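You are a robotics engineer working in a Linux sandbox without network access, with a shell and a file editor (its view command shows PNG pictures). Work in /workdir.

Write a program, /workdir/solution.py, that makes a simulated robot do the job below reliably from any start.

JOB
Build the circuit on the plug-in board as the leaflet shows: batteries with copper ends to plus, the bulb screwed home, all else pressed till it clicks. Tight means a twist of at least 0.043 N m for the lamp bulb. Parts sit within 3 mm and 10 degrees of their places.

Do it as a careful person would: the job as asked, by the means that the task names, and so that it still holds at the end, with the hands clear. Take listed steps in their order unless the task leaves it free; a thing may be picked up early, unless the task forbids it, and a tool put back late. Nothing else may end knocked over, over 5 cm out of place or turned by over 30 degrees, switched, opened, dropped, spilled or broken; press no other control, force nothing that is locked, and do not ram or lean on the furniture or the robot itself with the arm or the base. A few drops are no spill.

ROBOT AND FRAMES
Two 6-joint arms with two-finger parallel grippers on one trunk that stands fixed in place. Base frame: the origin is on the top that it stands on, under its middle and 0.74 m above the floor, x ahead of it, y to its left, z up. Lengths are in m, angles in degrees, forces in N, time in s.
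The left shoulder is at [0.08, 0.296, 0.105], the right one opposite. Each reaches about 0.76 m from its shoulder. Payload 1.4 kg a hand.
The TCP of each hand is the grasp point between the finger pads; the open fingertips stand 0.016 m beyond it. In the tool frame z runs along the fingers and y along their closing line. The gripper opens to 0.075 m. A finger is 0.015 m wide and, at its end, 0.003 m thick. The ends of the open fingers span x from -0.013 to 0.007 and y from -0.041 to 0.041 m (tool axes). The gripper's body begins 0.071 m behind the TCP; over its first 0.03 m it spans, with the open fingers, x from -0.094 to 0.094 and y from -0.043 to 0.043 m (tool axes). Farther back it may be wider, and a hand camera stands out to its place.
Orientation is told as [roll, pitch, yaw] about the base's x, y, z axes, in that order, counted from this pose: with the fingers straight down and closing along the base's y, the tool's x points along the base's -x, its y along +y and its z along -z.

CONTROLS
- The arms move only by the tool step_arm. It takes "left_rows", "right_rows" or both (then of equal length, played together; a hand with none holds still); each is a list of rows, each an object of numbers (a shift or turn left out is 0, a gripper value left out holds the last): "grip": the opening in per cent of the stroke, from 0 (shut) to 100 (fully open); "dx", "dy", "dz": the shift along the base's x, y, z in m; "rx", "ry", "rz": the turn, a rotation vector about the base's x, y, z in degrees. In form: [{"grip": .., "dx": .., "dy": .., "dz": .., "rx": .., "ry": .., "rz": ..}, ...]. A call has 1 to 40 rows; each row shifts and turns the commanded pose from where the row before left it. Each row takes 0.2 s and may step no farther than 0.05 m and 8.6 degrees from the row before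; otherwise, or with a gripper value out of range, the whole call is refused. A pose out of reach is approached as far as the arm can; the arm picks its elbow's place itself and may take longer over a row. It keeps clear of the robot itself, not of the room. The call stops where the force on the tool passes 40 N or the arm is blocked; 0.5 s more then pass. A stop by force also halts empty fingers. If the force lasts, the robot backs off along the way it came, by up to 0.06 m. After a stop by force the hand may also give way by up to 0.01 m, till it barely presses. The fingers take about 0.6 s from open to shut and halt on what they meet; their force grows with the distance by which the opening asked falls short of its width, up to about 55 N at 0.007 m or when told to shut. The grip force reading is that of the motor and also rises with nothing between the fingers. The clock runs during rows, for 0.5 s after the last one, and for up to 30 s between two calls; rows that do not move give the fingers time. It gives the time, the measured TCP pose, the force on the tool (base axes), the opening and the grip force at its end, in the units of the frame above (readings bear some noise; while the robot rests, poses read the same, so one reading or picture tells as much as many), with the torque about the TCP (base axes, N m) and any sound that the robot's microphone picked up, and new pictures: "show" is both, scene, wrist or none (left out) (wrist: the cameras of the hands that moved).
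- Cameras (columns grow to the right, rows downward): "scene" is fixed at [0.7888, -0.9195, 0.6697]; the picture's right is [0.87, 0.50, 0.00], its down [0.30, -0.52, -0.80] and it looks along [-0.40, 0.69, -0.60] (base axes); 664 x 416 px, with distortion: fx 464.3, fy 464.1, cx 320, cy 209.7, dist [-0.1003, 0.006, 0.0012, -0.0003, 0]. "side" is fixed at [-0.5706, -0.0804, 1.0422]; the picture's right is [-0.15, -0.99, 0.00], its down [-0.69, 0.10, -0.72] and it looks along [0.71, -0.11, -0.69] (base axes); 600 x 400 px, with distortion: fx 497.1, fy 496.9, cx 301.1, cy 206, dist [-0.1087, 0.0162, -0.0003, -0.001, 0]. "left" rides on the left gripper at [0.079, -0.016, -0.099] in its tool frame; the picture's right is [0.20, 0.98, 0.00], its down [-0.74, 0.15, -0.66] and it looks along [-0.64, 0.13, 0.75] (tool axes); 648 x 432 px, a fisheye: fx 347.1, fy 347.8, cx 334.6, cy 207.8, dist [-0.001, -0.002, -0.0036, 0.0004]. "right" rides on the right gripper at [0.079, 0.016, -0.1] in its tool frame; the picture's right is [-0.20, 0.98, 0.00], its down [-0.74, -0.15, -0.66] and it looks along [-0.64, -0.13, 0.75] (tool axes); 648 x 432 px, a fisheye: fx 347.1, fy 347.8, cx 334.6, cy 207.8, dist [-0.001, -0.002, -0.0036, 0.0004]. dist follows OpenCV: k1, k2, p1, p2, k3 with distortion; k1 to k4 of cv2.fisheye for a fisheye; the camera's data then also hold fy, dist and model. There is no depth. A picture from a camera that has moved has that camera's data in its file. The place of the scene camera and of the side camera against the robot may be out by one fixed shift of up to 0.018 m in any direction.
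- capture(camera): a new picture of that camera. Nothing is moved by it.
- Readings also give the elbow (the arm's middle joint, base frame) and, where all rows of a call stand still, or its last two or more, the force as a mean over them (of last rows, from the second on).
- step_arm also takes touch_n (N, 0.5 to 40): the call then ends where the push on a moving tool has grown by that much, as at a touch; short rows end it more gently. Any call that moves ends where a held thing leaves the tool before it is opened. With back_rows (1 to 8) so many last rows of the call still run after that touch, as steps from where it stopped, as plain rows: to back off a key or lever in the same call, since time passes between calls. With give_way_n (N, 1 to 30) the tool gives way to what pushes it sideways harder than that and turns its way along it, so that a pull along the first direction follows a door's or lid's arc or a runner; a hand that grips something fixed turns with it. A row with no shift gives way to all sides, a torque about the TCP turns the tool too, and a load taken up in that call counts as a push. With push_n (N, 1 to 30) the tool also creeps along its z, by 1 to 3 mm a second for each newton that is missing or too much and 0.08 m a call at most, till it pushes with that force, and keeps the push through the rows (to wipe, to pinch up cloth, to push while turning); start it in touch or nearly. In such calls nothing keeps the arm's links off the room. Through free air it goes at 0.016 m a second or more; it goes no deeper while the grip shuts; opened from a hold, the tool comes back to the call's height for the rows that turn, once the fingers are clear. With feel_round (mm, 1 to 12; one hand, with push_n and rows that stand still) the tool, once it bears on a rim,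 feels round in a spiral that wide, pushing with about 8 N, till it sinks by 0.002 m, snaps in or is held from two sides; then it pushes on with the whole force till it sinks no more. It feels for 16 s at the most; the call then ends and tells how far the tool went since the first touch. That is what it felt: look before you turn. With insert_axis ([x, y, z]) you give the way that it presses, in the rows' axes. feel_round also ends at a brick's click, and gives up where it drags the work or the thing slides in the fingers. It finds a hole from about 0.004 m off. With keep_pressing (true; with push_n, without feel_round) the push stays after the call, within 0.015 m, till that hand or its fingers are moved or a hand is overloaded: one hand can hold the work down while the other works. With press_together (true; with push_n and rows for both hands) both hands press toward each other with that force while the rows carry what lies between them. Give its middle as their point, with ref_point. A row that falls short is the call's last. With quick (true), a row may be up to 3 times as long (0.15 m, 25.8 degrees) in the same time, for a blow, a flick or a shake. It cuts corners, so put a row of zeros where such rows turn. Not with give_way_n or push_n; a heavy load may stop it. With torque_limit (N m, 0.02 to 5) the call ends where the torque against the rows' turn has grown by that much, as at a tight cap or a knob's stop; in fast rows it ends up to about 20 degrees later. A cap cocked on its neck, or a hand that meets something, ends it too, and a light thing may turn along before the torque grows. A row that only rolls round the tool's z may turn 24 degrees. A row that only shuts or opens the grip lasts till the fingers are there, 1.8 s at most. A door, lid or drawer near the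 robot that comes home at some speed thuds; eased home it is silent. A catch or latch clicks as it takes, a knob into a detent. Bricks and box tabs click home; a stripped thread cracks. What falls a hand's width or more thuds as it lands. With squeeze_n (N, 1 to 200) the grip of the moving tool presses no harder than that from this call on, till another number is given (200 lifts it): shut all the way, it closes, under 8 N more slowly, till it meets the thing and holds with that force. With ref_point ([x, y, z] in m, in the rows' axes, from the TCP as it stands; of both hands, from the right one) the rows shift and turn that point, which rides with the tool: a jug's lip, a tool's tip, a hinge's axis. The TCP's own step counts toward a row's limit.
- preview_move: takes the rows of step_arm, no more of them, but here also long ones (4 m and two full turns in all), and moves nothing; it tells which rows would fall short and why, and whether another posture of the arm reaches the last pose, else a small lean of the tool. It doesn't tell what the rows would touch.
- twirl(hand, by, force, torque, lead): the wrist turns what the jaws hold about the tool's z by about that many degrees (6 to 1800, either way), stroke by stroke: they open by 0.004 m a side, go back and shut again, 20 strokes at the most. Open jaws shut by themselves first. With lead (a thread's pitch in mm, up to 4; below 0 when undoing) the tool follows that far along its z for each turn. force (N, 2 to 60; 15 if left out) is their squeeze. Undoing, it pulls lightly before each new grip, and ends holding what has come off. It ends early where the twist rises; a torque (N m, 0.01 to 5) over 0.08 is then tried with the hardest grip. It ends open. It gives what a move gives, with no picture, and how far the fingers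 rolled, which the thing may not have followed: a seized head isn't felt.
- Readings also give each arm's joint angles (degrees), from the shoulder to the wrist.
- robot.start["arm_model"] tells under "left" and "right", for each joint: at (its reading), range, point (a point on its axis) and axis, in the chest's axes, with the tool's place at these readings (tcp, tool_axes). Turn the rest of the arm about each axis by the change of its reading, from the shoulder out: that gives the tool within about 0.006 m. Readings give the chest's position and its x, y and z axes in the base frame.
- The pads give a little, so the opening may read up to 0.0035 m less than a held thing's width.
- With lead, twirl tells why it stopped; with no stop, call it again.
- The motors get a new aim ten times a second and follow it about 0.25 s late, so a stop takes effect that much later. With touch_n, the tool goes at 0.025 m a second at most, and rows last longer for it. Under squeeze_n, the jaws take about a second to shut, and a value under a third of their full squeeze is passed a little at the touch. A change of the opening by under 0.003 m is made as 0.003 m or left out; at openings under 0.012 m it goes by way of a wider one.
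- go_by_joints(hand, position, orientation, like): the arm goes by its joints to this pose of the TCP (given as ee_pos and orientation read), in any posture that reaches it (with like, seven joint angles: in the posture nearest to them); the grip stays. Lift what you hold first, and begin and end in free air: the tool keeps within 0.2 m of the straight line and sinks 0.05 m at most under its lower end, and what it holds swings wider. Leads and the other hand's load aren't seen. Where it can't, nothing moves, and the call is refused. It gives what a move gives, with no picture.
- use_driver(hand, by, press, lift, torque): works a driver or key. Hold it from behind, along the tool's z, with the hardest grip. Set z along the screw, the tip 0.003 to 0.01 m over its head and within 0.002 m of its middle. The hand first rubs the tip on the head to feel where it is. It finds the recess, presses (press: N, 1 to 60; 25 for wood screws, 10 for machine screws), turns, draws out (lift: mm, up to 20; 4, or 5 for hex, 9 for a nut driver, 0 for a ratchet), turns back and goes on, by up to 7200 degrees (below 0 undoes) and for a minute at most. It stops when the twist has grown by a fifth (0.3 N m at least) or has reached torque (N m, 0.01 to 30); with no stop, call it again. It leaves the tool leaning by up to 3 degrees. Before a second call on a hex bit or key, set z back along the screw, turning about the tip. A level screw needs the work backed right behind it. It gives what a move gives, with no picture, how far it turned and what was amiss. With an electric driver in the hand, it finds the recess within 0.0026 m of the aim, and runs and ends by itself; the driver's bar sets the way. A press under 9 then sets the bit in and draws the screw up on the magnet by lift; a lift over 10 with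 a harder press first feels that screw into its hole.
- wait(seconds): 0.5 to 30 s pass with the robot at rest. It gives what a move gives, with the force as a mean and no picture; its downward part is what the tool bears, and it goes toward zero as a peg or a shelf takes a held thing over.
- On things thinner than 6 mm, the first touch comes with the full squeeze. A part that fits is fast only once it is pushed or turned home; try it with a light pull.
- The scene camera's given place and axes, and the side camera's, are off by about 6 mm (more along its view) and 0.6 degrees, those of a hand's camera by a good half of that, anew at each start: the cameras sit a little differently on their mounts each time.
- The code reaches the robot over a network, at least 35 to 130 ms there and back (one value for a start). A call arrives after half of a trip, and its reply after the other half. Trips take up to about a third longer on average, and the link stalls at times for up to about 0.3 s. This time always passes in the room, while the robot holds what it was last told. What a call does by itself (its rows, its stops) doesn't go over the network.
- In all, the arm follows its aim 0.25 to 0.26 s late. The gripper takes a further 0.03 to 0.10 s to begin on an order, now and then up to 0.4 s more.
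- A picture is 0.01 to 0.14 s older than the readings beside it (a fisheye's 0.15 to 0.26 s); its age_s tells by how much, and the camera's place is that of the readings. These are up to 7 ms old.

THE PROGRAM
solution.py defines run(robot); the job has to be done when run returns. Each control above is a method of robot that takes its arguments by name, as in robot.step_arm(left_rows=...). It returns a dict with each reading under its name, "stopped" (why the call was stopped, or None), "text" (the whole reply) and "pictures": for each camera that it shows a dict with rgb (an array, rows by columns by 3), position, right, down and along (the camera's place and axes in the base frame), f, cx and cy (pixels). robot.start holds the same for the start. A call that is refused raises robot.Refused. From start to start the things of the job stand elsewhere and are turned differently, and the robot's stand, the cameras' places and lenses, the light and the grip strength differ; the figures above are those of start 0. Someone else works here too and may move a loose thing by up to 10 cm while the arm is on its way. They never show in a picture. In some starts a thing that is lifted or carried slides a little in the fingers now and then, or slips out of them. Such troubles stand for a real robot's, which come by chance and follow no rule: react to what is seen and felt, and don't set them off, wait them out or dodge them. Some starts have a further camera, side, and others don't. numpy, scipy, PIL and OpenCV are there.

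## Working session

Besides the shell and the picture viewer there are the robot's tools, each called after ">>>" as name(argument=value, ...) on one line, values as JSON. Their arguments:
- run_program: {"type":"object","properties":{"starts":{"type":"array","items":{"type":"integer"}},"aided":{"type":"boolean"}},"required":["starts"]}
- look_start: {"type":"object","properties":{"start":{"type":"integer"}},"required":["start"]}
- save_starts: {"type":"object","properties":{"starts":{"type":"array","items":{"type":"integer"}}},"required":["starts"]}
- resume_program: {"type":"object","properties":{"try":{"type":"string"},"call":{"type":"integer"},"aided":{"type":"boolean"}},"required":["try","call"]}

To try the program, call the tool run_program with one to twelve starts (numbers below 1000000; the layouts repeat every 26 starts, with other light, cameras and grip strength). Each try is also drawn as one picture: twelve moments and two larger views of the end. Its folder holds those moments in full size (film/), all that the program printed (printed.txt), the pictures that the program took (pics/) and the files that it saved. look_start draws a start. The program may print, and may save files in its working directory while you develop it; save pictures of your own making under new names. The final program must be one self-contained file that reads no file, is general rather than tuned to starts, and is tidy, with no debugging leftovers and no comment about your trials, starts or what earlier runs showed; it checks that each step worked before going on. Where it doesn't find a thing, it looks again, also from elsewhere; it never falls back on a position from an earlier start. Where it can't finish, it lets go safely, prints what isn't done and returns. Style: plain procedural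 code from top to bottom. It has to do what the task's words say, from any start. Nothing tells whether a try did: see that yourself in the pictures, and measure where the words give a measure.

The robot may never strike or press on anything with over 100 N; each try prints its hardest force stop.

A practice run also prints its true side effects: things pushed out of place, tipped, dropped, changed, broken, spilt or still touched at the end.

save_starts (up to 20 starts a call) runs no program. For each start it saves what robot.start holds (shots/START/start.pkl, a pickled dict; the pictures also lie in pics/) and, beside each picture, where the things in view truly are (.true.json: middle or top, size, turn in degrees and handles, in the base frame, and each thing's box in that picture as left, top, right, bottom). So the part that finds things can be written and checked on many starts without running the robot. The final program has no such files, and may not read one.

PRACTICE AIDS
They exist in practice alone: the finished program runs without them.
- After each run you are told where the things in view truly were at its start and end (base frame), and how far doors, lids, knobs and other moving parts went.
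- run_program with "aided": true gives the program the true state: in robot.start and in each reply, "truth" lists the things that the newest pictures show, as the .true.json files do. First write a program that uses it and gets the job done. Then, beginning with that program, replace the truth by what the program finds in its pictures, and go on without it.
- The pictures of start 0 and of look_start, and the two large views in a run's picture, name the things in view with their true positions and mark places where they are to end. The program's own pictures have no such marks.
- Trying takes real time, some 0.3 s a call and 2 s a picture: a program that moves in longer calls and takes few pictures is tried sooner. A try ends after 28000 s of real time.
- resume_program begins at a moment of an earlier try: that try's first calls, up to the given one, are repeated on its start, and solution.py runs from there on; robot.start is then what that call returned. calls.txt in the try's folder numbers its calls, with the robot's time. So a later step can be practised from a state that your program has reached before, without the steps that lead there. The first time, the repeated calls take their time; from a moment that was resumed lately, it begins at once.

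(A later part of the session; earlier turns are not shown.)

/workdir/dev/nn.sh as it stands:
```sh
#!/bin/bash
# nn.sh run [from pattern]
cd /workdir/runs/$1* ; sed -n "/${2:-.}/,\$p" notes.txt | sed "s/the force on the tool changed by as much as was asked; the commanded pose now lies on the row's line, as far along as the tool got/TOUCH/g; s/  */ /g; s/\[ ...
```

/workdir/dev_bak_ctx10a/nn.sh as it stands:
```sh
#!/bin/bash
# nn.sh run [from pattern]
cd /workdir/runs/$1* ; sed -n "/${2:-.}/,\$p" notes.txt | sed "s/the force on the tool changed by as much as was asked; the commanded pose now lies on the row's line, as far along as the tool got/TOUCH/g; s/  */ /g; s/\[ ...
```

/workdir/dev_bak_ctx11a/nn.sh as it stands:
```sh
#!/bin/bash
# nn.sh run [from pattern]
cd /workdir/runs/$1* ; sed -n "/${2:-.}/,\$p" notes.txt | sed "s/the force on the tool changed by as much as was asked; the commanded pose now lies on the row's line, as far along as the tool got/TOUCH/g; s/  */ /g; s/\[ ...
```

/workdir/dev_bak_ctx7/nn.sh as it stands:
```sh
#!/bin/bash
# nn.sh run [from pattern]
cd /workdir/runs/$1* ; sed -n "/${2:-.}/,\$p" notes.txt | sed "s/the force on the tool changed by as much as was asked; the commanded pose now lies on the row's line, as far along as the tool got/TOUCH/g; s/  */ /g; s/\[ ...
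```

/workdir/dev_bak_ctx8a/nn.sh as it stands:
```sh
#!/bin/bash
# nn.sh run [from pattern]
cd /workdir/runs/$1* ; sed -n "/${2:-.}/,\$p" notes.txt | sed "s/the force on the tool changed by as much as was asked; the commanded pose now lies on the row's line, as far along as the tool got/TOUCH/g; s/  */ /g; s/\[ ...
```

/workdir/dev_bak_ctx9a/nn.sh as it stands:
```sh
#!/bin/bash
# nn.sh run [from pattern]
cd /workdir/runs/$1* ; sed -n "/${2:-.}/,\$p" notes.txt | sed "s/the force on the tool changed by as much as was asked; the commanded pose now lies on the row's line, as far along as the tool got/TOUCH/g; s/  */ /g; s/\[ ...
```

>>> run_program(starts=[418,419,421,434,436,432])

```text
start 418: the program ran to its end; ended at 868 s after 575 calls; force stops 0; side effects: none; picture: runs/034_start418/film.png
truly, at the start (base frame, m): circuit board middle [0.414, -0.184, 0.02], turned -50.0 degrees; battery middle [0.741, -0.447, 0.023], turned -33.0 degrees; battery middle [0.764, -0.41, 0.023], turned -33.0 degrees; switch block middle [0.541, -0.427, 0.035], turned -54.0 degrees; link block middle [0.136, -0.156, 0.03], turned -35.0 degrees; lamp block middle [0.493, -0.363, 0.036], turned -54.0 degrees; motor block middle [0.104, -0.079, 0.048], turned -35.0 degrees; link block middle [0.558, -0.315, 0.03], turned -54.0 degrees; link block middle [0.605, -0.38, 0.03], turned -54.0 degrees; buzzer block middle [0.187, -0.082, 0.035], turned -35.0 degrees; lamp bulb middle [0.146, 0.082, 0.03], turned -28.0 degrees; toy propeller middle [0.175, 0.128, 0.023], turned -28.0 degrees; bulb holder middle [0.163, 0.114, 0.011], turned -28.0 degrees; leaflet middle [0.604, -0.029, 0.133], turned -40.0 degrees; small block holder middle [0.133,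 -0.099, 0.013], turned -35.0 degrees
truly, at the end (base frame, m): circuit board middle [0.414, -0.184, 0.02], turned -50.0 degrees; battery middle [0.459, -0.13, 0.033], turned -51.0 degrees; battery middle [0.42, -0.082, 0.034], turned -50.0 degrees; switch block middle [0.511, -0.192, 0.031], turned -51.0 degrees; link block middle [0.401, -0.132, 0.026], turned 129.0 degrees; lamp block middle [0.462, -0.206, 0.032], turned -51.0 degrees; motor block middle [0.366, -0.161, 0.044], turned -50.0 degrees; link block middle [0.427, -0.235, 0.026], turned -50.0 degrees; link block middle [0.33, -0.191, 0.026], turned -50.0 degrees; buzzer block middle [0.392, -0.265, 0.031], turned 129.0 degrees; lamp bulb middle [0.462, -0.206, 0.06], turned 148.0 degrees; toy propeller middle [0.367, -0.166, 0.08], turned -80.0 degrees
The circuit is built.
calls 576 pics 126 real 1365 cpu 124

start 419: the program ran to its end; ended at 666 s after 465 calls; force stops 0; side effects: none; picture: runs/034_start419/film.png
truly, at the start (base frame, m): circuit board middle [0.379, -0.21, 0.02], turned -51.0 degrees; battery middle [0.678, -0.489, 0.023], turned -55.0 degrees; battery middle [0.714, -0.464, 0.023], turned -55.0 degrees; switch block middle [0.537, -0.43, 0.035], turned -40.0 degrees; link block middle [0.206, -0.063, 0.03], turned -67.0 degrees; lamp block middle [0.476, -0.379, 0.036], turned -40.0 degrees; motor block middle [0.22, 0.019, 0.048], turned -67.0 degrees; link block middle [0.528, -0.318, 0.03], turned -40.0 degrees; link block middle [0.589, -0.369, 0.03], turned -40.0 degrees; buzzer block middle [0.289, -0.028, 0.035], turned -67.0 degrees; lamp bulb middle [0.087, 0.099, 0.03], turned -43.0 degrees; toy propeller middle [0.127,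 0.135, 0.023], turned -43.0 degrees; small block holder middle [0.234, -0.014, 0.013], turned -67.0 degrees; bulb holder middle [0.111, 0.125, 0.011], turned -43.0 degrees; leaflet middle [0.645, -0.083, 0.133], turned -42.0 degrees; large block holder middle [0.533, -0.374, 0.013], turned -40.0 degrees
truly, at the end (base frame, m): circuit board middle [0.379, -0.21, 0.02], turned -51.0 degrees; battery middle [0.425, -0.157, 0.033], turned -50.0 degrees; battery middle [0.386, -0.109, 0.033], turned -50.0 degrees; switch block middle [0.475, -0.22, 0.031], turned -51.0 degrees; link block middle [0.367, -0.159, 0.026], turned 129.0 degrees; lamp block middle [0.427, -0.233, 0.032], turned -51.0 degrees; motor block middle [0.331, -0.187, 0.044], turned 129.0 degrees; link block middle [0.391, -0.262, 0.026], turned -51.0 degrees; link block middle [0.295, -0.216, 0.026], turned -51.0 degrees; buzzer block middle [0.356, -0.291, 0.031], turned 129.0 degrees; lamp bulb middle [0.427, -0.233, 0.06], turned -30.0 degrees; toy propeller middle [0.335, -0.19, 0.08], turned -31.0 degrees
The circuit is built.
calls 466 pics 103 real 1018 cpu 57

start 421: the program ran to its end; ended at 881 s after 616 calls; force stops 0; side effects: none; picture: runs/034_start421/film.png
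truly, at the start (base frame, m): circuit board middle [0.406, -0.165, 0.02], turned -50.0 degrees; battery middle [0.714, -0.446, 0.023], turned -27.0 degrees; battery middle [0.734, -0.407, 0.023], turned -27.0 degrees; switch block middle [0.587, -0.402, 0.035], turned -14.0 degrees; link block middle [0.124, -0.155, 0.03], turned -38.0 degrees; lamp block middle [0.51, -0.383, 0.036], turned -14.0 degrees; motor block middle [0.096, -0.076, 0.048], turned -38.0 degrees; link block middle [0.529, -0.305, 0.03], turned -14.0 degrees; link block middle [0.607, -0.325, 0.03], turned -14.0 degrees; buzzer block middle [0.179, -0.084, 0.035], turned -38.0 degrees; lamp bulb middle [0.204, 0.066, 0.03], turned -79.0 degrees; toy propeller middle [0.258, 0.072, 0.023], turned -79.0 degrees; bulb holder middle [0.24, 0.073, 0.011], turned -79.0 degrees; leaflet middle [0.637, -0.069, 0.133], turned -41.0 degrees; small block holder middle [0.124, -0.098, 0.013], turned -38.0 degrees
truly, at the end (base frame, m): circuit board middle [0.406, -0.165, 0.02], turned -50.0 degrees; battery middle [0.45, -0.111, 0.033], turned -49.0 degrees; battery middle [0.41, -0.064, 0.034], turned -51.0 degrees; switch block middle [0.502, -0.173, 0.031], turned -50.0 degrees; link block middle [0.392, -0.114, 0.026], turned 130.0 degrees; lamp block middle [0.454, -0.187, 0.032], turned -49.0 degrees; motor block middle [0.357, -0.144, 0.044], turned -50.0 degrees; link block middle [0.419, -0.217, 0.026], turned -49.0 degrees; link block middle [0.322, -0.173, 0.026], turned -50.0 degrees; buzzer block middle [0.384, -0.247, 0.031], turned 131.0 degrees; lamp bulb middle [0.454, -0.187, 0.06], turned 110.0 degrees; toy propeller middle [0.355, -0.147, 0.08], turned -119.0 degrees
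the battery needs another grip; trying again
the battery has slid in the fingers; trying again
The circuit is built.
calls 617 pics 138 real 1434 cpu 129

start 434: the program ran to its end; ended at 134 s after 57 calls; force stops 0; side effects: none; picture: runs/034_start434/film.png
truly, at the start (base frame, m): circuit board middle [0.413, -0.161, 0.02], turned -41.0 degrees; battery middle [0.747, -0.365, 0.023], turned -80.0 degrees; battery middle [0.791, -0.357, 0.023], turned -80.0 degrees; switch block middle [0.511, -0.45, 0.035], turned -37.0 degrees; link block middle [0.235, -0.078, 0.03], turned -48.0 degrees; lamp block middle [0.447, -0.402, 0.036], turned -37.0 degrees; motor block middle [0.221, 0.004, 0.048], turned -48.0 degrees; link block middle [0.495, -0.338, 0.03], turned -37.0 degrees; link block middle [0.559, -0.386, 0.03], turned -37.0 degrees; buzzer block middle [0.302, -0.018, 0.035], turned -48.0 degrees; lamp bulb middle [0.113, 0.04, 0.03], turned -35.0 degrees; toy propeller middle [0.148, 0.082, 0.023], turned -35.0 degrees; large block holder middle [0.503, -0.394, 0.013], turned -37.0 degrees; bulb holder middle [0.134, 0.07, 0.011], turned -35.0 degrees; leaflet middle [0.536, 0.069, 0.133], turned -42.0 degrees; small block holder middle [0.245, -0.022, 0.013], turned -48.0 degrees
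truly, at the end (base frame, m): circuit board middle [0.414, -0.161, 0.02], turned -41.0 degrees; battery middle [0.449, -0.101, 0.033], turned -40.0 degrees; battery middle [0.794, -0.357, 0.023], turned -82.0 degrees; switch block middle [0.511, -0.45, 0.035], turned -37.0 degrees; link block middle [0.235, -0.078, 0.03], turned -48.0 degrees; lamp block middle [0.447, -0.402, 0.036], turned -37.0 degrees; motor block middle [0.221, 0.004, 0.048], turned -48.0 degrees; link block middle [0.495, -0.338, 0.03], turned -37.0 degrees; link block middle [0.559, -0.386, 0.03], turned -37.0 degrees; buzzer block middle [0.302, -0.018, 0.035], turned -48.0 degrees; lamp bulb middle [0.113, 0.04, 0.03], turned -35.0 degrees; toy propeller middle [0.148, 0.082, 0.023], turned -35.0 degrees
the battery has slid in the fingers; trying again
the battery can't be gripped; trying again
the battery can't be gripped; trying again
the battery can't be gripped; trying again
the battery can't be gripped; trying again
Giving up: the battery can't be gripped.
Not done: battery at (-74, 69) mm, switch at (68, 69) mm, lamp at (48, 23) mm, link at (-48, 23) mm, link at (48, -23) mm, motor at (-48, -23) mm, buzzer at (48, -69) mm, link at (-48, -69) mm, bulb at (48, 23) mm, propeller at (-48, -23) mm.
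calls 58 pics 22 real 364 cpu 209

start 436: the program ran to its end; ended at 767 s after 527 calls; force stops 0; side effects: none; picture: runs/034_start436/film.png
truly, at the start (base frame, m): circuit board middle [0.354, -0.228, 0.02], turned -25.0 degrees; battery middle [0.745, -0.38, 0.023], turned -40.0 degrees; battery middle [0.773, -0.346, 0.023], turned -40.0 degrees; switch block middle [0.512, -0.487, 0.035], turned -40.0 degrees; link block middle [0.175, -0.122, 0.03], turned -40.0 degrees; lamp block middle [0.45, -0.436, 0.036], turned -40.0 degrees; motor block middle [0.151, -0.043, 0.048], turned -40.0 degrees; link block middle [0.501, -0.375, 0.03], turned -40.0 degrees; link block middle [0.563, -0.425, 0.03], turned -40.0 degrees; buzzer block middle [0.233, -0.054, 0.035], turned -40.0 degrees; lamp bulb middle [0.215, 0.087, 0.03], turned -76.0 degrees; toy propeller middle [0.268, 0.096, 0.023], turned -76.0 degrees; large block holder middle [0.507, -0.431, 0.013], turned -40.0 degrees; bulb holder middle [0.249, 0.096, 0.011], turned -76.0 degrees; leaflet middle [0.6, -0.066, 0.133], turned -43.0 degrees; small block holder middle [0.178, -0.066, 0.013], turned -40.0 degrees
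truly, at the end (base frame, m): circuit board middle [0.355, -0.228, 0.02], turned -25.0 degrees; battery middle [0.365, -0.156, 0.039], turned -25.0 degrees; battery middle [0.316, -0.134, 0.033], turned -25.0 degrees; switch block middle [0.445, -0.194, 0.031], turned -25.0 degrees; link block middle [0.321, -0.187, 0.026], turned 155.0 degrees; lamp block middle [0.408, -0.228, 0.032], turned -25.0 degrees; motor block middle [0.301, -0.229, 0.044], turned -24.0 degrees; link block middle [0.389, -0.269, 0.026], turned -25.0 degrees; link block middle [0.282, -0.271, 0.026], turned -25.0 degrees; buzzer block middle [0.369, -0.311, 0.031], turned 155.0 degrees; lamp bulb middle [0.408, -0.228, 0.06], turned -96.0 degrees; toy propeller middle [0.298, -0.226, 0.08], turned 145.0 degrees
the battery has slid in the fingers; trying again
The circuit is built.
calls 528 pics 115 real 1154 cpu 65

start 432: the program ran to its end; ended at 2000 s after 1134 calls; force stops 0; side effects: none; picture: runs/034_start432/film.png
truly, at the start (base frame, m): circuit board middle [0.34, 0.288, 0.02], turned -147.0 degrees; battery middle [0.099, -0.032, 0.023], turned -153.0 degrees; battery middle [0.119, -0.071, 0.023], turned -153.0 degrees; switch block middle [0.111, 0.131, 0.035], turned -145.0 degrees; link block middle [0.496, 0.441, 0.03], turned -148.0 degrees; lamp block middle [0.176, 0.177, 0.036], turned -145.0 degrees; motor block middle [0.579, 0.44, 0.048], turned -148.0 degrees; link block middle [0.222, 0.111, 0.03], turned -145.0 degrees; link block middle [0.157, 0.065, 0.03], turned -145.0 degrees; buzzer block middle [0.543, 0.365, 0.035], turned -148.0 degrees; lamp bulb middle [0.62, 0.608, 0.03], turned -140.0 degrees; toy propeller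 middle [0.651, 0.563, 0.023], turned -140.0 degrees; small block holder middle [0.549, 0.421, 0.013], turned -148.0 degrees; battery holder middle [0.108, -0.051, 0.011], turned -153.0 degrees; leaflet middle [0.488, 0.01, 0.133], turned -135.0 degrees; large block holder middle [0.166, 0.121, 0.013], turned -145.0 degrees
truly, at the end (base frame, m): circuit board middle [0.34, 0.287, 0.02], turned -147.0 degrees; battery middle [0.44, 0.27, 0.033], turned -147.0 degrees; battery middle [0.388, 0.236, 0.033], turned -148.0 degrees; switch block middle [0.32, 0.192, 0.031], turned 33.0 degrees; link block middle [0.343, 0.371, 0.026], turned -147.0 degrees; lamp block middle [0.312, 0.242, 0.032], turned -147.0 degrees; motor block middle [0.367, 0.333, 0.044], turned -147.0 degrees; link block middle [0.287, 0.281, 0.026], turned -147.0 degrees; link block middle [0.392, 0.294, 0.026], turned 33.0 degrees; buzzer block middle [0.262, 0.319, 0.031], turned -148.0 degrees; lamp bulb middle [0.26, 0.245, 0.03], turned -20.0 degrees; toy propeller middle [0.46, 0.602, 0.011], turned 152.0 degrees
the bulb isn't held as it should be; trying again
the bulb isn't held as it should be; trying again
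the bulb has slid in the fingers; trying again
the bulb isn't where it was; trying again
the bulb can't be found; trying again
the bulb can't be found; trying again
the bulb can't be found; trying again
the bulb can't be found; trying again
Giving up: the bulb can't be found.
Not done: bulb at (48, 23) mm, propeller at (-48, -23) mm.
calls 1135 pics 498 real 2417 cpu 361
```

```bash
cd /workdir && cd dev && ./nn.sh 034_start436 "checkpoint step0" 190 | sed -n '1,/checkpoint step2/p' | grep -v "detect"
```

```text
28 t62 checkpoint step0
30 t68 follow battery holder [2.67 0.77 -1.53 0.2 0.24 -0.39] 0.78 205 0.9 z -2.66
30 t68 learn battery holder [763.71 -359.37 -2.66] -38.47 share 0.78 205 col 0.9 [-0. -0.22 0.94 0.86 -0.83 2.39]
33 t74 follow battery holder [-6.1 -5.6 4.02 0.28 0.74 0.42] 0.72 283 0.85 z 2.42
33 t74 refit_part battery [-4.44 1.78 0.72 -0.22 -0.28 -1.3 ] 0.68 90 0.92
35 t75 follow battery holder [-2.27 2.47 -0.21 -0.35 0.12 -0.34] 0.73 313 0.87 z 2.31
35 t75 refit_part battery [-5.02 2.11 0.98 -0.24 -0.3 -0.39] 0.6 109 0.91
38 t80 take battery gap 13.0 miss [-2.55 0. -0.47 0. -0.08 0. ]
41 t85 follow board [0.28 -0.29 1.22 -0.19 -0.11 0.08] 0.89 1244 0.88 z 0.33
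41 t85 learn board [346.85 -224.41 0.33] -24.0 share 0.89 1244 col 0.88 [0. -0.2 0.94 0.85 -0.83 2.4 ]
43 t89 follow board [0.36 -0.32 0.38 0.2 -0.2 -0.18] 0.74 1450 0.82 z 0.63
43 t89 refit_part battery F [0.98 -0.22 0.39 -0. -0.01 -0. ] 0.55 76 0.65
45 t90 follow board [-0.09 -0.29 -0.1 -0.02 0.02 0.01] 0.73 1489 0.82 z 0.52
45 t90 refit_part battery F [0.75 -0.72 0.18 -0. -0.01 -0. ] 0.41 74 0.68
48 t95 move insert z 55.42 sl 35.51 n 2 F [-0.9 1.6 3.9] T [0. 0.2 0.02]
48 t95 insert battery slant 35.51 [0.65 0.4 9.15 0.22 -0.26 0.31] F [-0.9 1.6 3.9]
52 t99 follow board [0.15 0.35 0.09 0.04 -0.05 0.12] 0.71 1572 0.82 z 0.61
52 t99 refit_part battery [-0.11 -0.18 0.99 0.01 0.03 0.66] 0.16 98 0.27
52 t99 advance False
55 t102 follow board [0.57 -0.63 -0.55 0.06 0.12 -0.15] 0.78 1329 0.79 z 0.06
55 t102 refit_part battery [0.05 0.14 -0.68 -0. -0.01 -0.15] 0.18 100 0.35
57 t103 follow board [-0.1 -0.15 -0.01 -0.04 -0.02 0.03] 0.79 1419 0.81 z 0.05
57 t103 refit_part battery [-0.03 0.05 -1.1 -0.01 -0.02 -0.15] 0.21 110 0.35
59 t106 take battery gap 13.0 miss [0.24 0. 1.62 0. 0.17 0. ]
60 t108 move press_home z 50.14 sl 0.56 n 1 F [-1.5 -1. 17.4] T [0.1 0.11 0.12]
61 t108 move press_home z 48.94 sl 0.65 n 1 F [0.2 -0.6 23.9] T [0.03 0.11 0.02]
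62 t110 move press_home z 40.78 sl 0.54 n 1 F [0.1 0.1 27.7] T [0.02 -0.02 0.04]
63 t111 move press_home z 36.63 sl 0.97 n 1 F [1.5 0.9 31.2] T [0.06 0.08 -0.03]
64 t112 press_home battery False [-0.74 -0.66 2.1 ] turn [0.35 0.07 -0.2 ] F [-2.5 -1.4 -0.6]
67 t115 follow board [-0.3 0.28 0.33 0.01 -0.04 0.08] 0.8 1391 0.84 z 0.38
67 t115 refit_part battery [-0.34 -0.64 1.83 0.01 0. 0.23] 0.16 104 0.39
67 t115 advance False
70 t117 follow board [-0.42 0.79 -0.01 -0.02 -0.01 0.09] 0.78 1363 0.8 z 0.37
70 t117 refit_part battery [-0.23 -0.61 2.53 0.01 0.01 0.31] 0.18 100 0.39
72 t119 follow board [0.04 -0. -0.29 0.04 -0.08 0.02] 0.79 1447 0.81 z 0.08
72 t119 refit_part battery [-0.29 -0.67 2.23 0.02 0.01 0.43] 0.17 106 0.38
74 t122 take battery gap 13.0 miss [0.43 0. 0.39 0. 0.07 0. ]
75 t123 move press_home z 44.48 sl 0.57 n 1 F [-0.4 0.5 15.8] T [-0.05 -0.03 -0.01]
76 t124 move press_home z 43.57 sl 0.55 n 1 F [2.7 1.4 22.5] T [-0.11 0.1 -0.04]
77 t125 move press_home z 40.94 sl 0.91 n 1 F [1.7 0.9 29.1] T [0.07 0.2 0.04]
78 t126 move press_home z 36.79 sl 1.27 n 1 F [-0.4 -0.1 30.1] T [0.06 -0.03 -0.04]
79 t128 press_home battery False [-0.77 -0.46 0.71] turn [0.19 -0.07 0.2 ] F [-3.7 -1.3 -0.2]
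82 t131 follow board [-0.05 -0.32 0.35 0.01 0. -0.03] 0.8 1408 0.82 z 0.43
82 t131 refit_part battery [-0.25 -0.45 0.85 0.01 -0. 0.13] 0.24 103 0.42
82 t131 advance False
85 t133 follow board [0.41 0.5 0. -0.03 0.01 0.03] 0.79 1372 0.82 z 0.44
85 t133 refit_part battery [-0.19 -0.47 1.52 0.01 0.01 0.14] 0.27 98 0.4
87 t134 follow board [-0.18 -0.31 -0.42 0.01 0.02 -0. ] 0.78 1443 0.89 z 0.02
87 t134 refit_part battery [-0.2 -0.47 1.63 0.01 0.01 0.27] 0.21 106 0.4
89 t137 take battery gap 13.0 miss [-0.23 0. 1.32 0. 0.06 0. ]
90 t139 move press_home z 42.28 sl 0.26 n 1 F [-3.5 -0.2 12.6] T [-0.06 -0.09 0.01]
91 t140 move press_home z 41.39 sl 0.26 n 1 F [3.9 0.3 21.4] T [-0.03 0.18 -0.01]
92 t141 move press_home z 38.94 sl 0.23 n 1 F [-0.1 0.5 27.6] T [-0.03 0.01 0. ]
93 t142 move press_home z 35.52 sl 0.87 n 1 F [-1.1 0.5 30.5] T [0.06 -0.02 -0.05]
94 t143 press_home battery False [-0.78 -0.16 0.86] turn [0.24 0.33 -0.01] F [-0.4 0.1 -0.3]
97 t146 follow board [-0.13 -0.56 0.23 0.02 0.11 -0.14] 0.82 1425 0.8 z 0.24
97 t146 refit_part battery [0.07 0.25 -0.67 -0. -0.01 -0.2 ] 0.27 100 0.45
97 t146 advance False
100 t148 follow board [-0.26 0.63 0.24 -0.03 -0.12 0.13] 0.81 1365 0.82 z 0.49
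100 t148 refit_part battery [0.04 0.09 -0.3 0. 0.01 0.26] 0.27 90 0.44
102 t150 follow board [0.04 0.2 -0.25 0.05 0.08 -0.02] 0.8 1424 0.85 z 0.23
102 t150 refit_part battery [0.1 0.19 -0.34 -0. 0.01 0.15] 0.26 104 0.43
104 t153 take battery gap 13.0 miss [0.43 0. 0.84 0. 0.08 0. ]
105 t154 move press_home z 42.6 sl 0.26 n 1 F [1.6 0.8 13.6] T [-0.07 0.02 0. ]
106 t155 move press_home z 41.5 sl 0.35 n 1 F [-1.5 -0.4 20.2] T [-0.02 -0.08 0.02]
107 t156 move press_home z 39.46 sl 0.64 n 1 F [-2. 0.4 26.5] T [-0.03 -0.05 0. ]
108 t157 move press_home z 35.64 sl 1.24 n 1 F [0.1 1.2 31.5] T [0. 0.06 0. ]
109 t159 press_home battery False [0.44 0.21 0.18] turn [0.17 0.15 0.1 ] F [-0.5 -0.3 0.2]
112 t162 follow board [0.49 -0.93 0.31 -0.01 0.03 -0.15] 0.8 1421 0.88 z 0.54
112 t162 refit_part battery [0.13 0.38 -1.28 -0.01 -0.01 -0.3 ] 0.3 98 0.46
112 t162 advance True
112 t162 install battery DONE
112 t162 checkpoint step1
115 t167 follow battery holder [2.5 -3.04 -0.45 -0.34 0.04 -0.68] 0.76 268 0.89 z 1.76
115 t167 refit_part battery [-2.27 2.18 0.19 -0.14 -0.17 -0.49] 0.64 87 0.9
117 t169 follow battery holder [-0.61 0.88 -0.04 -0.46 -0.14 -0.66] 0.68 287 0.87 z 1.74
117 t169 refit_part battery [-1.12 2.36 -1.06 -0.07 -0.09 2.37] 0.48 102 0.64
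120 t173 take battery gap 12.8 miss [-3.36 -0. 0.91 0. -0.87 -0. ]
123 t180 follow board [0.07 0.38 -0.13 -0.11 -0.06 0.11] 0.64 1708 0.78 z 0.41
123 t180 refit_part battery F [1.2 -0.48 0.68 -0. -0.02 -0. ] 0.19 42 0.84
123 t180 insert Trouble: the battery has slid in the fingers
123 t180 advance Trouble: the battery has slid in the fingers
128 t192 set_down battery [280.41 -410.15 10.35]
128 t192 advance False
130 t195 patches battery wrist 1 [276. -410. 0.]
132 t196 patches battery wrist 1 [274. -411. 0.]
134 t199 refit_part battery [-1.11 -1.36 -0.09 -0.04 -3.21 0.04] 0.83 48 0.81
134 t199 refit_part battery [-0.67 -0.96 0.02 -0.08 -2.34 -0.39] 0.82 56 0.82
134 t199 refit_part battery [-3.77 -1.08 -1.91 0.04 1.52 -1.42] 0.52 60 0.74
134 t199 refit_part battery [-3.69 -1.45 -2.04 0.06 1.67 -1.18] 0.51 61 0.74
134 t199 refit_part battery [-0.82 -1.17 -0.18 0.03 -0.68 -0.5 ] 0.84 55 0.83
134 t199 identify battery True [280.56 -412.38 8.06] tilt 10.27 None
137 t202 refit_part battery [0.82 2.19 0.24 -0.02 1.8 0.82] 0.86 100 0.97
139 t204 refit_part battery [-0.62 0.54 0.71 -0.05 1.09 -0.23] 0.9 113 0.99
141 t206 take battery gap 13.1 miss [-0.64 0. 0.51 0. 0.12 0. ]
144 t211 follow board [-0.57 -0.05 0.09 0.09 0.07 -0.06] 0.89 1071 0.8 z 0.49
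144 t211 refit_part battery F [0.67 0.7 0.63 -0. -0. 0.01] 0.89 71 0.49
146 t212 follow board [0.66 -0.69 -0.42 0.07 -0.07 -0.17] 0.88 1085 0.78 z 0.07
146 t212 refit_part battery F [0.39 0.54 0.36 -0. -0.01 0.01] 0.59 69 0.57
149 t216 move insert z 51.95 sl 0.79 n 2 F [-1.2 -0.8 0.8] T [-0.06 0. -0.04]
149 t216 insert battery slant 0.79 [-0.71 0.15 7.46 0.42 0.23 -0.1 ] F [-1.2 -0.8 0.8]
150 t216 ! play<move<w<press_home {'heard': 'snap'}
150 t218 move press_home z 43.69 sl 0.89 n 1 F [0.4 2.1 10.4] T [-0.04 0.13 -0.02]
151 t219 press_home battery True [-1.44 0.07 0.71] turn [0.45 0.04 0.1 ] F [-0.9 0.3 -1.5]
154 t222 follow board [0.11 -0.12 0.34 -0.12 0.09 0.01] 0.8 1259 0.91 z 0.4
154 t222 refit_part battery [-0.45 -0.47 -1.47 -0.01 -0.03 0.31] 0.66 99 0.98
154 t222 advance True
154 t222 install battery DONE
154 t222 checkpoint step2
```

```bash
cd /workdir/dev && cat t59.py dv.py | head -90; cat p3_vision.py | sed -n 1,206p
```

```text
from dv import *
import sys
ims=[]
for spec in sys.argv[1:]:
    n,kind,idx=spec.split(':'); V=rviews(n); L=rlog(n)
    for i in map(int,idx.split(',')):
        v=V[i]; c=carry(v.tool,(0,0,.007))
        for T in (v.before,v.after):
            k,p,b=min([t for t in T if t[0]==kind],key=lambda t:np.linalg.norm(t[1][:3,3]-c))
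            if T is v.before: ims.append(draw(v,[(p,SHAPES[k])],at=p[:3,3],r=.045,size=300)); p0=p
            elif b=='tool': print(n,i,'in hand before',to_vector(inverse(v.tool)@p0)*U,'change',to_vector(inverse(inverse(v.tool)@p0)@inverse(v.tool)@p)*U)
    del V
while len(ims)%5: ims.append(0*ims[0])
cv2.imwrite('/workdir/v/a.jpg',np.vstack([np.hstack(ims[k:k+5]) for k in range(0,len(ims),5)]))
# dev helpers on top of the parts
import glob,pickle,time
for f in sorted(glob.glob('/workdir/dev/p[0-9]*_*.py')): exec(compile(open(f).read(),f,'exec'))
from v import grid,lab,up,log as runlog
np.set_printoptions(precision=4,suppress=True,linewidth=170)
U=np.array([1e3,1e3,1e3,57.3,57.3,57.3])
def rpose(r,h):
    T=shift(*r[h+'_ee_pos']); T[:3,:3]=Rotation.from_euler('xyz',r[h+'_orientation'],degrees=True).as_matrix(); return T@FINGERS_DOWN
X0=np.array([2.1405,0.4502,-0.0379,0.1803,3.5667,-4.8143,0.0009,0.0006,-0.0023,0.0003,0.0041,0.0034])
def views(n,X=X0,h='right'):
    out=[]; last=None
    for nm,t,k,r in runlog(n):
        if nm!='capture' and h+'_ee_pos' in r: last=r
        if h in r.get('pictures',{}):
            p=r['pictures'][h]; T=rpose(last,h); M=inverse(T)@given_pose(p)@from_vector(X[6:]); q=joint_angles(h,T)
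            Tt=tool_pose(h,q+X[:6]); g=last[h+'_finger_gap']; v=make_view(p,Tt@M,hand_shapes(Tt,g)); v.tool=Tt;v.tag=t;v.q=q;v.M=M;v.gap=g; out.append(v)
    return out
def draw(v,group,others=(),at=None,r=None,size=450,edges=False):
    b=outline(v,group,others,spacing=2.)
    if at is None: lo,hi=(b.pixels.min(0),b.pixels.max(0)) if len(b.pixels) else (np.zeros(2),v.size); c=(lo+hi)/2; w=(hi-lo).max()/2+12
    else: c=project(v,at); w=r/np.linalg.norm(at-v.pose[:3,3])*v.focal[0]
    s=size/2/w; A=np.array([[s,0,size/2-s*c[0]],[0,s,size/2-s*c[1]]]); im=cv2.warpAffine(np.ascontiguousarray(v.rgb[:,:,::-1]).astype('u1'),A,(size,size),flags=cv2.INTER_CUBIC)
    for u in b.pixels: cv2.circle(im,tuple(np.int32((A@[*u,1])*16)),14,(255,0,255),-1,cv2.LINE_AA,4)
    return lab(im,getattr(v,'tag',''))
I4=np.eye(4)
def cost(v,T,shape,doubt,others=(),reaches=(3,2)):
    r=fit(v,T,[(I4,shape)],doubt,others,reaches); b=outline(v,[(r.pose,shape)],others,spacing=1.5)
    if len(b.points)<5: return 0,0,r.pose
    o,s=find_edges(v,b,2.5); w=np.clip((s-.15)/.3,0,1); return (w*np.minimum(o*o,2.)+(1-w)*2).sum(),len(o),r.pose
def tune(make,P,vs,T,doubt,others=(),steps=(1,.5,.25),first=(10,6,3,2)):
    P=dict(P); Ts=[fit(v,T,[(I4,make(**P))],doubt,others,first).pose for v in vs]
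    def tot(P):
        sh=make(**P); o=[cost(v,t,sh,doubt,others) for v,t in zip(vs,Ts)]; return sum(a[0] for a in o)/sum(a[1] for a in o),[a[2] for a in o]
    best,Ts=tot(P)
    for st in steps:
        for k in P:
            for sg in (1,-1):
                moved=False
                while True:
                    Q=dict(P);Q[k]+=sg*st; c,t=tot(Q)
                    if c<best-1e-4: best,P,moved=c,Q,True; tn=t
                    else: break
                if moved: Ts=tn; break
    print('%.3f'%best,P); print(np.round([to_vector(inverse(T)@t)*U for t in Ts],1)); return P,Ts
def rlog(name):
    L=pickle.load(open(glob.glob(f'/workdir/runs/{name}*/log.pkl')[0] if '/' not in name else name,'rb')); return L
def rviews(name):
    """index -> view as the program believed it"""
    L=rlog(name); out={}; G={}; last=pickle.load(open(glob.glob(f'/workdir/runs/{name}*/start.pkl')[0],'rb'))
    for i,(n,st,kw,r,sn) in enumerate(L):
        if 'right_ee_pos' in r: last=r
        if sn is None: continue
        for c,p in (r.get('pictures') or {}).items():
            p=dict(p,rgb=cv2.imdecode(p['rgb'],1))
            if c in SIDE:
                q=joint_angles(c,read_tool(last,c)); T=true_tool(c,q,sn['errors'][c]); g=last[c+'_finger_gap']
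                v=make_view(p,T@sn['mount'][c]@from_vector(sn['errors'][c][8:14]),hand_shapes(T,g),G.get(c)); v.tool=T; v.q=q; v.gap=g; G.setdefault(c,v.gains)
            else: v=make_view(p,sn['cameras'][c])
            v.tag='%d %s'%(i+1,st.replace('look<','').replace('w<','')[:40]); v.before=sn['things']; v.after=L[i+1][4]['things']; v.cam=c; out[i+1]=v
    return out
def show(v,things=None,scale=1.):
    im=up(np.ascontiguousarray(v.rgb[:,:,::-1]).astype('u1'),scale); things=v.after if things is None else things
    if things:
        b=outline(v,[(T,SHAPES[k]) for k,T,_ in things],spacing=3/scale)
        for u in b.pixels: cv2.circle(im,tuple(np.int32(((u+.5)*scale-.5)*16)),10,(255,0,255),-1,cv2.LINE_AA,4)
    return lab(im,v.tag)
def crop(v,at,r=0.05,size=430,things=None,over=True):
    things=v.after if things is None else things
    return draw(v,[(T,SHAPES[k]) for k,T,_ in things] if over else [(shift(z=-5),SHAPES['link'])],at=at,r=r,size=size)
def where(v,kind,base='tool'): return [T for k,T,b in v.after if k==kind and b==base][0]
def tune2(make,P,cases,steps=(.8,.4,.2),reach=2.5):
    """cases: (view, pose, kind, others); make(**P)->dict kind->shape"""
    P=dict(P)
    def tot(P):
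        S=make(**P); a=n=0
        for v,T,k,oth in cases:

# ---------------------------------------------------------------- seeing

NAMES = list(COLOURS)
SHINY = ("steel", "brass", "gold")
SHADING = 0.4  # weight of brightness against hue
FAINT = 0.11  # colours whose tones differ by less are much alike


def tone(rgb):
    """Colour in coordinates whose differences don't depend on the light's strength or cast."""
    mix = np.array([[SHADING / 3] * 3, [0.5, -0.5, 0], [0.25, 0.25, -0.5]], np.float32)
    return np.log(np.asarray(rgb, np.float32) + 15) @ mix.T


TONES = tone([COLOURS[name] for name in NAMES])


def given_pose(picture):
    u, _, v = np.linalg.svd(np.c_[picture["right"], picture["down"], picture["along"]])
    pose = shift(*picture["position"])
    pose[:3, :3] = u @ v
    return pose


def white_balance(rgb):
    """The gains that take the colour cast out of a picture whose brightest things are white."""
    pixels = cv2.blur(rgb, (5, 5)).reshape(-1, 3)
    pixels = pixels[pixels.max(1) < 248]
    gains = COLOURS["white"] / np.median(pixels[pixels.min(1) >= np.quantile(pixels.min(1), 0.97)], axis=0)
    return gains / gains.min()


def make_view(picture, pose, hand=(), gains=None):
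    gains = white_balance(picture["rgb"]) if gains is None else gains
    rgb = np.float32(np.minimum(picture["rgb"] * gains, 255) / gains.mean())
    return SimpleNamespace(rgb=rgb, tone=tone(cv2.GaussianBlur(rgb, (0, 0), 0.7)), pose=pose, hand=list(hand), gains=gains,
                           focal=np.array([picture["f"], picture["fy"]]), size=np.array(rgb.shape[1::-1]),
                           centre=np.array([picture["cx"], picture["cy"]]), dist=np.array(picture["dist"], float),
                           fisheye=picture["model"] == "fisheye")


def project(view, points):
    """Pixels of points of the base frame; far outside the picture for points that the lens can't see."""
    x, y, z = np.moveaxis(carry(inverse(view.pose), points), -1, 0)
    k, r = view.dist, np.hypot(x, y) + 1e-9
    angle = np.arctan2(r, z)
    if view.fisheye:
        a = angle ** 2
        scale = angle * (1 + a * (k[0] + a * (k[1] + a * (k[2] + a * k[3])))) / r
        u, v = x * scale, y * scale
    else:
        x, y = x / np.maximum(z, 1e-3), y / np.maximum(z, 1e-3)
        a = x * x + y * y
        scale = 1 + a * (k[0] + a * (k[1] + a * k[4]))
        u = x * scale + 2 * k[2] * x * y + k[3] * (a + 2 * x * x)
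        v = y * scale + 2 * k[3] * x * y + k[2] * (a + 2 * y * y)
    return np.where((angle < (1.35 if view.fisheye else 0.95))[..., None],
                    np.stack([u, v], -1) * view.focal + view.centre, -1e4)


def sight_lines(view, pixels):
    lens = np.array([[view.focal[0], 0, view.centre[0]], [0, view.focal[1], view.centre[1]], [0, 0, 1]])
    undistort = cv2.fisheye.undistortPoints if view.fisheye else cv2.undistortPoints
    flat = undistort(np.array(pixels, float).reshape(-1, 1, 2), lens, view.dist)[:, 0]
    lines = np.c_[flat, np.ones(len(flat))]
    return lines / np.linalg.norm(lines, axis=1)[:, None] @ view.pose[:3, :3].T


def on_level(view, pixel, height):
    line = sight_lines(view, pixel)[0]
    return view.pose[:3, 3] + line * (height - view.pose[2, 3]) / min(line[2], -1e-3)


def in_picture(view, pixels, border=0):
    return ((pixels >= border) & (pixels <= view.size - 1 - border)).all(-1)


def sample(image, pixels):
    grid = np.ascontiguousarray(pixels.reshape(len(pixels), -1, 2), np.float32)
    values = cv2.remap(image, grid, None, cv2.INTER_LINEAR, borderMode=cv2.BORDER_REPLICATE)
    return values.reshape(pixels.shape[:-1] + image.shape[2:])


def cast(origin, lines, scene):
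    """Distance and colour of the first solid that each line meets; the table where it meets none."""
    distance, colour = np.full(len(lines), 9.0), np.zeros(len(lines), int)
    for pose, shape in scene:
        start, way = carry(inverse(pose), origin), lines @ pose[:3, :3]
        for part in shape:
            to_middle = part.middle - start
            near = np.flatnonzero(to_middle @ to_middle - (way @ to_middle) ** 2 < part.radius ** 2)
            if len(near):
                slope = way[near] @ part.planes[:, :3].T + 1e-12
                cut = -(part.planes[:, :3] @ start + part.planes[:, 3]) / slope
                enter, leave = np.where(slope < 0, cut, -9).max(1), np.where(slope > 0, cut, 9).min(1)
                hit = (enter < leave) & (enter > 0) & (enter < distance[near])
                distance[near[hit]], colour[near[hit]] = enter[hit], NAMES.index(part.colour)
    return distance, colour


def outline(view, group, others=(), spacing=3.0):
    """Points on the visible borders between the colours of a group of (pose, shape), among other such things."""
    eye = view.pose[:3, 3]
    points, ways, outward, colours, mirrored = [], [], [], [], []
    for pose, shape in group:
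        local_eye = carry(inverse(pose), eye)
        for part in shape:
            distance = np.linalg.norm(local_eye - part.middle)
            if part.printed and part.width * view.focal[0] < 1.8 * distance:
                continue
            facing = np.einsum("esk,ek->es", part.sides, local_eye - part.ends[:, 0]) / distance
            rim = (facing[:, 0] > part.gloss) != (facing[:, 1] > part.gloss)
            first, along = part.ends[rim, 0], part.ends[rim, 1] - part.ends[rim, 0]
            length = np.linalg.norm(along, axis=1)
            steps = length * view.focal[0] / np.linalg.norm(local_eye - first - along / 2, axis=1) / spacing
            total = np.r_[0, np.cumsum(steps)]
            marks = np.arange(0.5, total[-1])
            edge = np.searchsorted(total, marks) - 1
            local = first[edge] + along[edge] * ((marks - total[edge]) / steps[edge])[:, None]
            points.append(carry(pose, local))
            ways.append(along[edge] / length[edge, None] @ pose[:3, :3].T)
            outward.append((local - part.corners.mean(0)) @ pose[:3, :3].T)
            colours.append(np.full(len(edge), NAMES.index(part.colour)))
            mirrored.append(facing[rim].min(1)[edge] > 0)
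    points, ways, outward, colours, mirrored = (np.concatenate(a) for a in (points, ways, outward, colours, mirrored))
    pixels = project(view, points)
    normals = (project(view, points + 1e-4 * ways) - pixels)[:, ::-1] * (1, -1)
    normals /= np.linalg.norm(normals, axis=1)[:, None] + 1e-12
    normals *= np.sign(((project(view, points + 0.01 * outward) - pixels) * normals).sum(1))[:, None]
    keep = in_picture(view, pixels, 3)
    points, pixels, normals, colours, mirrored = (a[keep] for a in (points, pixels, normals, colours, mirrored))
    behind, keep = colours, np.zeros(len(points), bool)
    if len(points):
        probes = pixels[:, None] + normals[:, None] * np.array([-0.4, 1.0, -4, 4, 9])[:, None]
        depth, seen = cast(eye, sight_lines(view, probes), [*group, *others, *view.hand])
        depth, seen = depth.reshape(-1, 5) - np.linalg.norm(points - eye, axis=1)[:, None], seen.reshape(-1, 5)
        behind = np.where(mirrored, seen[:, 4], seen[:, 1])
        keep = (seen[:, 0] == colours) & (depth[:, :2].min(1) > -0.006) & (seen[:, :4] != NAMES.index("hand")).all(1)
        keep &= np.linalg.norm(TONES[colours] - TONES[behind], axis=1) > (0.01 if view.fisheye else FAINT)
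    return SimpleNamespace(points=points[keep], pixels=pixels[keep], normals=normals[keep], colours=colours[keep],
                           step=(TONES[colours] - TONES[behind])[keep])


def agreement(border, inner, outer):
    """How well pairs of tones across each border point show the expected step, from 0 to about 1.

    Between colours that are much alike, shading decides the step, so any step will do.
    """
    size = np.linalg.norm(border.step, axis=1)[:, None]
    found = inner - outer
    whole = np.linalg.norm(found, axis=2)
    along = np.einsum("nkc,nc->nk", found, border.step / size)
    across = np.sqrt(np.maximum(whole ** 2 - along ** 2, 0))
    return np.where(size > FAINT, np.maximum(along - 0.5 * across, 0) / size, whole / 0.18)


def find_edges(view, border, reach):
    """Offset along each normal to the best edge within reach, and that edge's strength."""
    offsets = np.arange(-reach - 1.5, reach + 1.6, 0.5)
    line = border.pixels[:, None] + border.normals[:, None] * offsets[:, None]
    aside = border.normals[:, None, ::-1] * (1, -1)
    tones = sum(sample(view.tone, line + k * aside) for k in (-1, 0, 1)) / 3
    strength = agreement(border, tones[:, :-6], tones[:, 6:])
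    best = (strength * np.exp(-0.3 * (offsets[3:-3] / reach) ** 2)).argmax(1)
    rows, offset = np.arange(len(best)), offsets[best + 3]
    window = np.arange(-2, 2.1, 0.5)
    for _ in range(2):
        line = border.pixels[:, None] + border.normals[:, None] * (offset[:, None] + window)[..., None]
        rgb = sum(sample(view.rgb, line + k * aside) for k in (-1, 0, 1))
        way = rgb[:, :3].sum(1) - rgb[:, -3:].sum(1)
        slope = np.maximum(np.einsum("nkc,nc->nk", rgb[:, :-1] - rgb[:, 1:], way), 0) ** 2 + 1e-9
        offset = offset + slope @ (window[1:] - 0.25) / slope.sum(1)
    return offset, strength[rows, best]


def fit(view, pose, members, doubt, others=(), reaches=(8, 5, 3, 2), expected=None):
    """Fits a rigid group of (offset, shape) to the picture, from a pose with this doubt in its own axes.

    Gives the pose, the share of the outline that was found, the number of outline points and the information matrix.
    """
    expected = pose if expected is None else expected
    result = SimpleNamespace(pose=pose, share=0.0, count=0, information=np.zeros((6, 6)))
    for reach in reaches:
        border = outline(view, [(pose @ offset, shape) for offset, shape in members], others)
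        if len(border.points) < 8:
            return result
        offset, strength = find_edges(view, border, reach)
        goal = (border.pixels * border.normals).sum(1) + offset
        local = carry(inverse(pose), border.points)
        trust = np.clip((strength - 0.15) / 0.3, 0, 1)

        def misses(trial):
            return (project(view, carry(trial, local)) * border.normals).sum(1) - goal

        slopes = np.stack([misses(pose @ from_vector(1e-5 * axis)) - misses(pose) for axis in np.eye(6)], 1) / 1e-5
        for width in np.geomspace(reach, max(0.5, reach / 5), 5):
            miss = misses(pose)
            weight = trust / (1 + (miss / width) ** 2) ** 2 / max(1.0, reach / 3) ** 2
            information = slopes.T @ (slopes * weight[:, None])
            pull = slopes.T @ (weight * miss) + to_vector(inverse(expected) @ pose) / doubt ** 2
            pose = pose @ from_vector(-np.linalg.solve(information + np.diag(doubt ** -2.0), pull))
        found = (trust > 0.3) & (abs(misses(pose)) < 1.2)
        result = SimpleNamespace(pose=pose, share=found.mean(), count=len(found), information=information)
    return result
```

```bash
cd /workdir/dev && python t59.py 034_start436:battery:33,35,43,45,52,55,57,112,115,117 && sed -n 1,121p p2_shapes.py
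```

```text
034_start436 43 in hand before [   4.8562   -0.       10.7411  -19.6364 -133.2297  -62.126 ] change [ 0. -0.  0.  0. -0.  0.]
034_start436 45 in hand before [   4.8562    0.       10.7411  -19.6364 -133.2297  -62.126 ] change [ 0. -0.  0. -0.  0. -0.]

# ---------------------------------------------------------------- the shapes of things (sizes in mm)

COLOURS = {"table": (130, 104, 86), "wood": (158, 126, 86), "white": (236, 237, 240), "black": (48, 48, 48),
           "brass": (195, 165, 105), "gold": (150, 115, 25), "steel": (145, 145, 148), "glass": (205, 200, 190),
           "red": (150, 46, 44), "yellow": (172, 146, 29), "green": (45, 95, 38), "blue": (35, 63, 122),
           "teal": (46, 124, 130), "copper": (197, 122, 55), "orange": (208, 114, 42), "hand": (52, 50, 50),
           "paper": (205, 205, 203)}


def solid(points, colour, printed=False, gloss=0.0):
    """A convex solid round these points.

    A printed one is seen but is in nobody's way.  Faces seen at a cosine under gloss mirror what lies behind them.
    """
    points = np.array(points, float) / 1000
    hull = ConvexHull(points)
    ends, sides = [], []
    for face, neighbours in enumerate(hull.neighbors):
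        for corner, other in enumerate(neighbours):
            if other > face and hull.equations[face, :3] @ hull.equations[other, :3] < 0.9999:
                ends.append(points[np.delete(hull.simplices[face], corner)])
                sides.append(hull.equations[[face, other], :3])
    middle = (points.min(0) + points.max(0)) / 2
    planes = hull.equations[np.unique(hull.equations.round(6) + 0.0, axis=0, return_index=True)[1]]
    return SimpleNamespace(planes=planes, ends=np.array(ends), sides=np.array(sides), colour=colour, printed=printed,
                           gloss=gloss, corners=points[hull.vertices], middle=middle, width=np.median(np.ptp(points, axis=0)),
                           radius=np.linalg.norm(points - middle, axis=1).max())


def box(length, width, low, high, colour, x=0, y=0, printed=False):
    return solid([(x + a * length / 2, y + b * width / 2, z) for a in (-1, 1) for b in (-1, 1) for z in (low, high)],
                 colour, printed)


def lathe(profile, colour, x=0, y=0, lying=False, printed=False):
    """A round solid from (diameter, height) pairs, about z or, lying, about x."""
    angles = np.radians(np.arange(0, 360, 18))
    points = np.array([(x + d / 2 * np.cos(a), y + d / 2 * np.sin(a), z) for d, z in profile for a in angles])
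    return solid(points[:, [2, 0, 1]] if lying else points, colour, printed)


def rod(diameter, low, high, colour, **where):
    return lathe([(diameter, low), (diameter, high)], colour, **where)


BOARD_TOP, HOLDER_TOP, TRAY_TOP, BODY = 22, 26, 12, 19.5
SOCKETS = [(68, 69), (48, 23), (-48, 23), (48, -23), (-48, -23), (48, -69), (-48, -69)]
CLIPS = [(-74, 69), (-12, 69)]


def board_shape():
    top = BOARD_TOP
    shape = [box(240, 190, top - 15, top, "white"), box(236, 186, 0, top - 15, "black")]
    wires = [(2, 140, x, 0) for x in (-108, 108)] + [(30, 2, 35, 69), (22, 2, 97, 69)]
    wires += [(length, 2, x, y) for y in (23, -23, -69) for length, x in ((42, -87), (60, 0), (42, 87))]
    shape += [box(length, width, top, top + 0.02, "black", x, y, True) for length, width, x, y in wires]
    for x, y in SOCKETS:
        for end in (-15, 15):
            shape.append(rod(9.6, top, top + 0.04, "brass", x=x + end, y=y, printed=True))
            shape.append(rod(3.4, top, top + 0.06, "black", x=x + end, y=y, printed=True))
    for x, y in CLIPS:
        shape += [box(a, b, top, top + 0.02, "red", x + 20, y - 18, True) for a, b in ((10, 1.6), (1.6, 10))]
        shape.append(box(10, 1.6, top, top + 0.02, "black", x - 20, y - 18, True))
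        for end in (-1, 1):
            shape.append(box(5, 21, top, top + 4.4, "black", x + 18 * end, y))
            shape += [box(5, 3, top, top + 11, "black", x + 18 * end, y + side) for side in (-9, 9)]
            shape.append(box(2, 10, top, top + 17.5, "steel", x + 26.5 * end, y))
    return shape


def block_shape(colour, *on_top):
    corners = np.array([(a, b, c) for a in (-1, 1) for b in (-1, 1) for c in (-1, 1)])
    bevelled = [corners * ((25, 11, BODY / 2) - 1.8 * (1 - face)) + (0, 0, BODY / 2) for face in np.eye(3)]
    return [solid(np.vstack(bevelled), colour, gloss=0.2), *on_top, *(rod(4, -12, 0, "brass", x=x) for x in (-15, 15))]


def propeller_shape():
    rim = [(4, 2.2), (14.3, 6.2), (20.8, 8.6), (26.4, 6.5), (28.2, 3.2)]
    blade = [(x, side * y, z + 0.3 * side * y) for x, y in rim for side in (-1, 1) for z in (4.5, 5.5)]
    return [rod(14.6, 0, 21.8, "orange")] + [solid(carry(turn("z", a), blade), "orange") for a in (0, 120, 240)]


def bulb_shape():
    glass = [(9.3, 12), (18, 20), (20.4, 25.3), (19.8, 29), (17.2, 32), (12.4, 34.6), (4, 36)]
    return [lathe(glass, "glass"), lathe([(4, 0.5), (9.7, 3), (9.7, 12)], "steel")]


SHAPES = {
    "board": board_shape(),
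    "leaflet": [solid([(x, y, z) for x in (-210, 210) for y, z in ((-96, 0), (90, 265), (-92, 0), (94, 263))], "paper")],
    "large holder": [box(144, 144, 0, HOLDER_TOP, "wood")],
    "small holder": [box(144, 144, 0, HOLDER_TOP, "wood")],
    "battery holder": [box(70, 90, 0, TRAY_TOP, "wood")] + [box(5, 22, TRAY_TOP, 21, "wood", x, y)
                                                            for x in (-16, 16) for y in (-22, 22)],
    "bulb holder": [box(70, 110, 0, TRAY_TOP, "wood"), rod(22, TRAY_TOP, 21, "wood", y=-36)],
    "switch": block_shape("red", rod(16.4, BODY, 22.5, "steel"), rod(11.2, BODY, 28.4, "black")),
    "lamp": block_shape("yellow", rod(16.6, BODY, 30.5, "gold")),
    "motor": block_shape("blue", rod(19.6, BODY, 43, "steel"), rod(3.2, 43, 56, "steel")),
    "buzzer": block_shape("green", rod(19.6, BODY, 28.2, "black"), rod(3.8, 28.2, 28.5, "steel", printed=True)),
    "link": block_shape("black", box(35.6, 4.2, BODY, BODY + 0.4, "gold", printed=True)),
    "battery": [rod(13.8, -24.3, 11, "teal", lying=True), rod(13.8, 11, 24.3, "copper", lying=True)],
    "bulb": bulb_shape(),
    "propeller": propeller_shape(),
}

SEATS = {"large holder": [("lamp", -40, -40, 26), ("switch", 40, -40, 26), ("link", -40, 40, 26), ("link", 40, 40, 26)],
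         "small holder": [("motor", -35, 0, 26), ("link", 35, -45, 26), ("buzzer", 35, 45, 26)],
         "battery holder": [("battery", 0, -21, 23), ("battery", 0, 23, 23)],
         "bulb holder": [("bulb", 0, -36, 12), ("propeller", 0, 18, 12)], "board": [], "leaflet": []}

FINGER = [[(x, y, z) for z, near, far, thick in levels for x in (near, far) for y in (0, thick)]
          for levels in ([(15.5, 6, -4, 2), (-10, 7, -21, 7)], [(-10, 7, -21, 7), (-51, 7, -47, 25), (-68, 7, -47, 25)])]
FINGERS = {side: [solid(np.array(part) * (1, side, 1), "hand") for part in FINGER] for side in (-1, 1)}
PALM = [box(66, 130, -110, -62, "hand", x=-25)]


def hand_shapes(tool, gap):
    """The gripper as a list of (pose, shape)."""
    return [(tool @ shift(y=side * gap / 2), FINGERS[side]) for side in (-1, 1)] + [(tool, PALM)]
```

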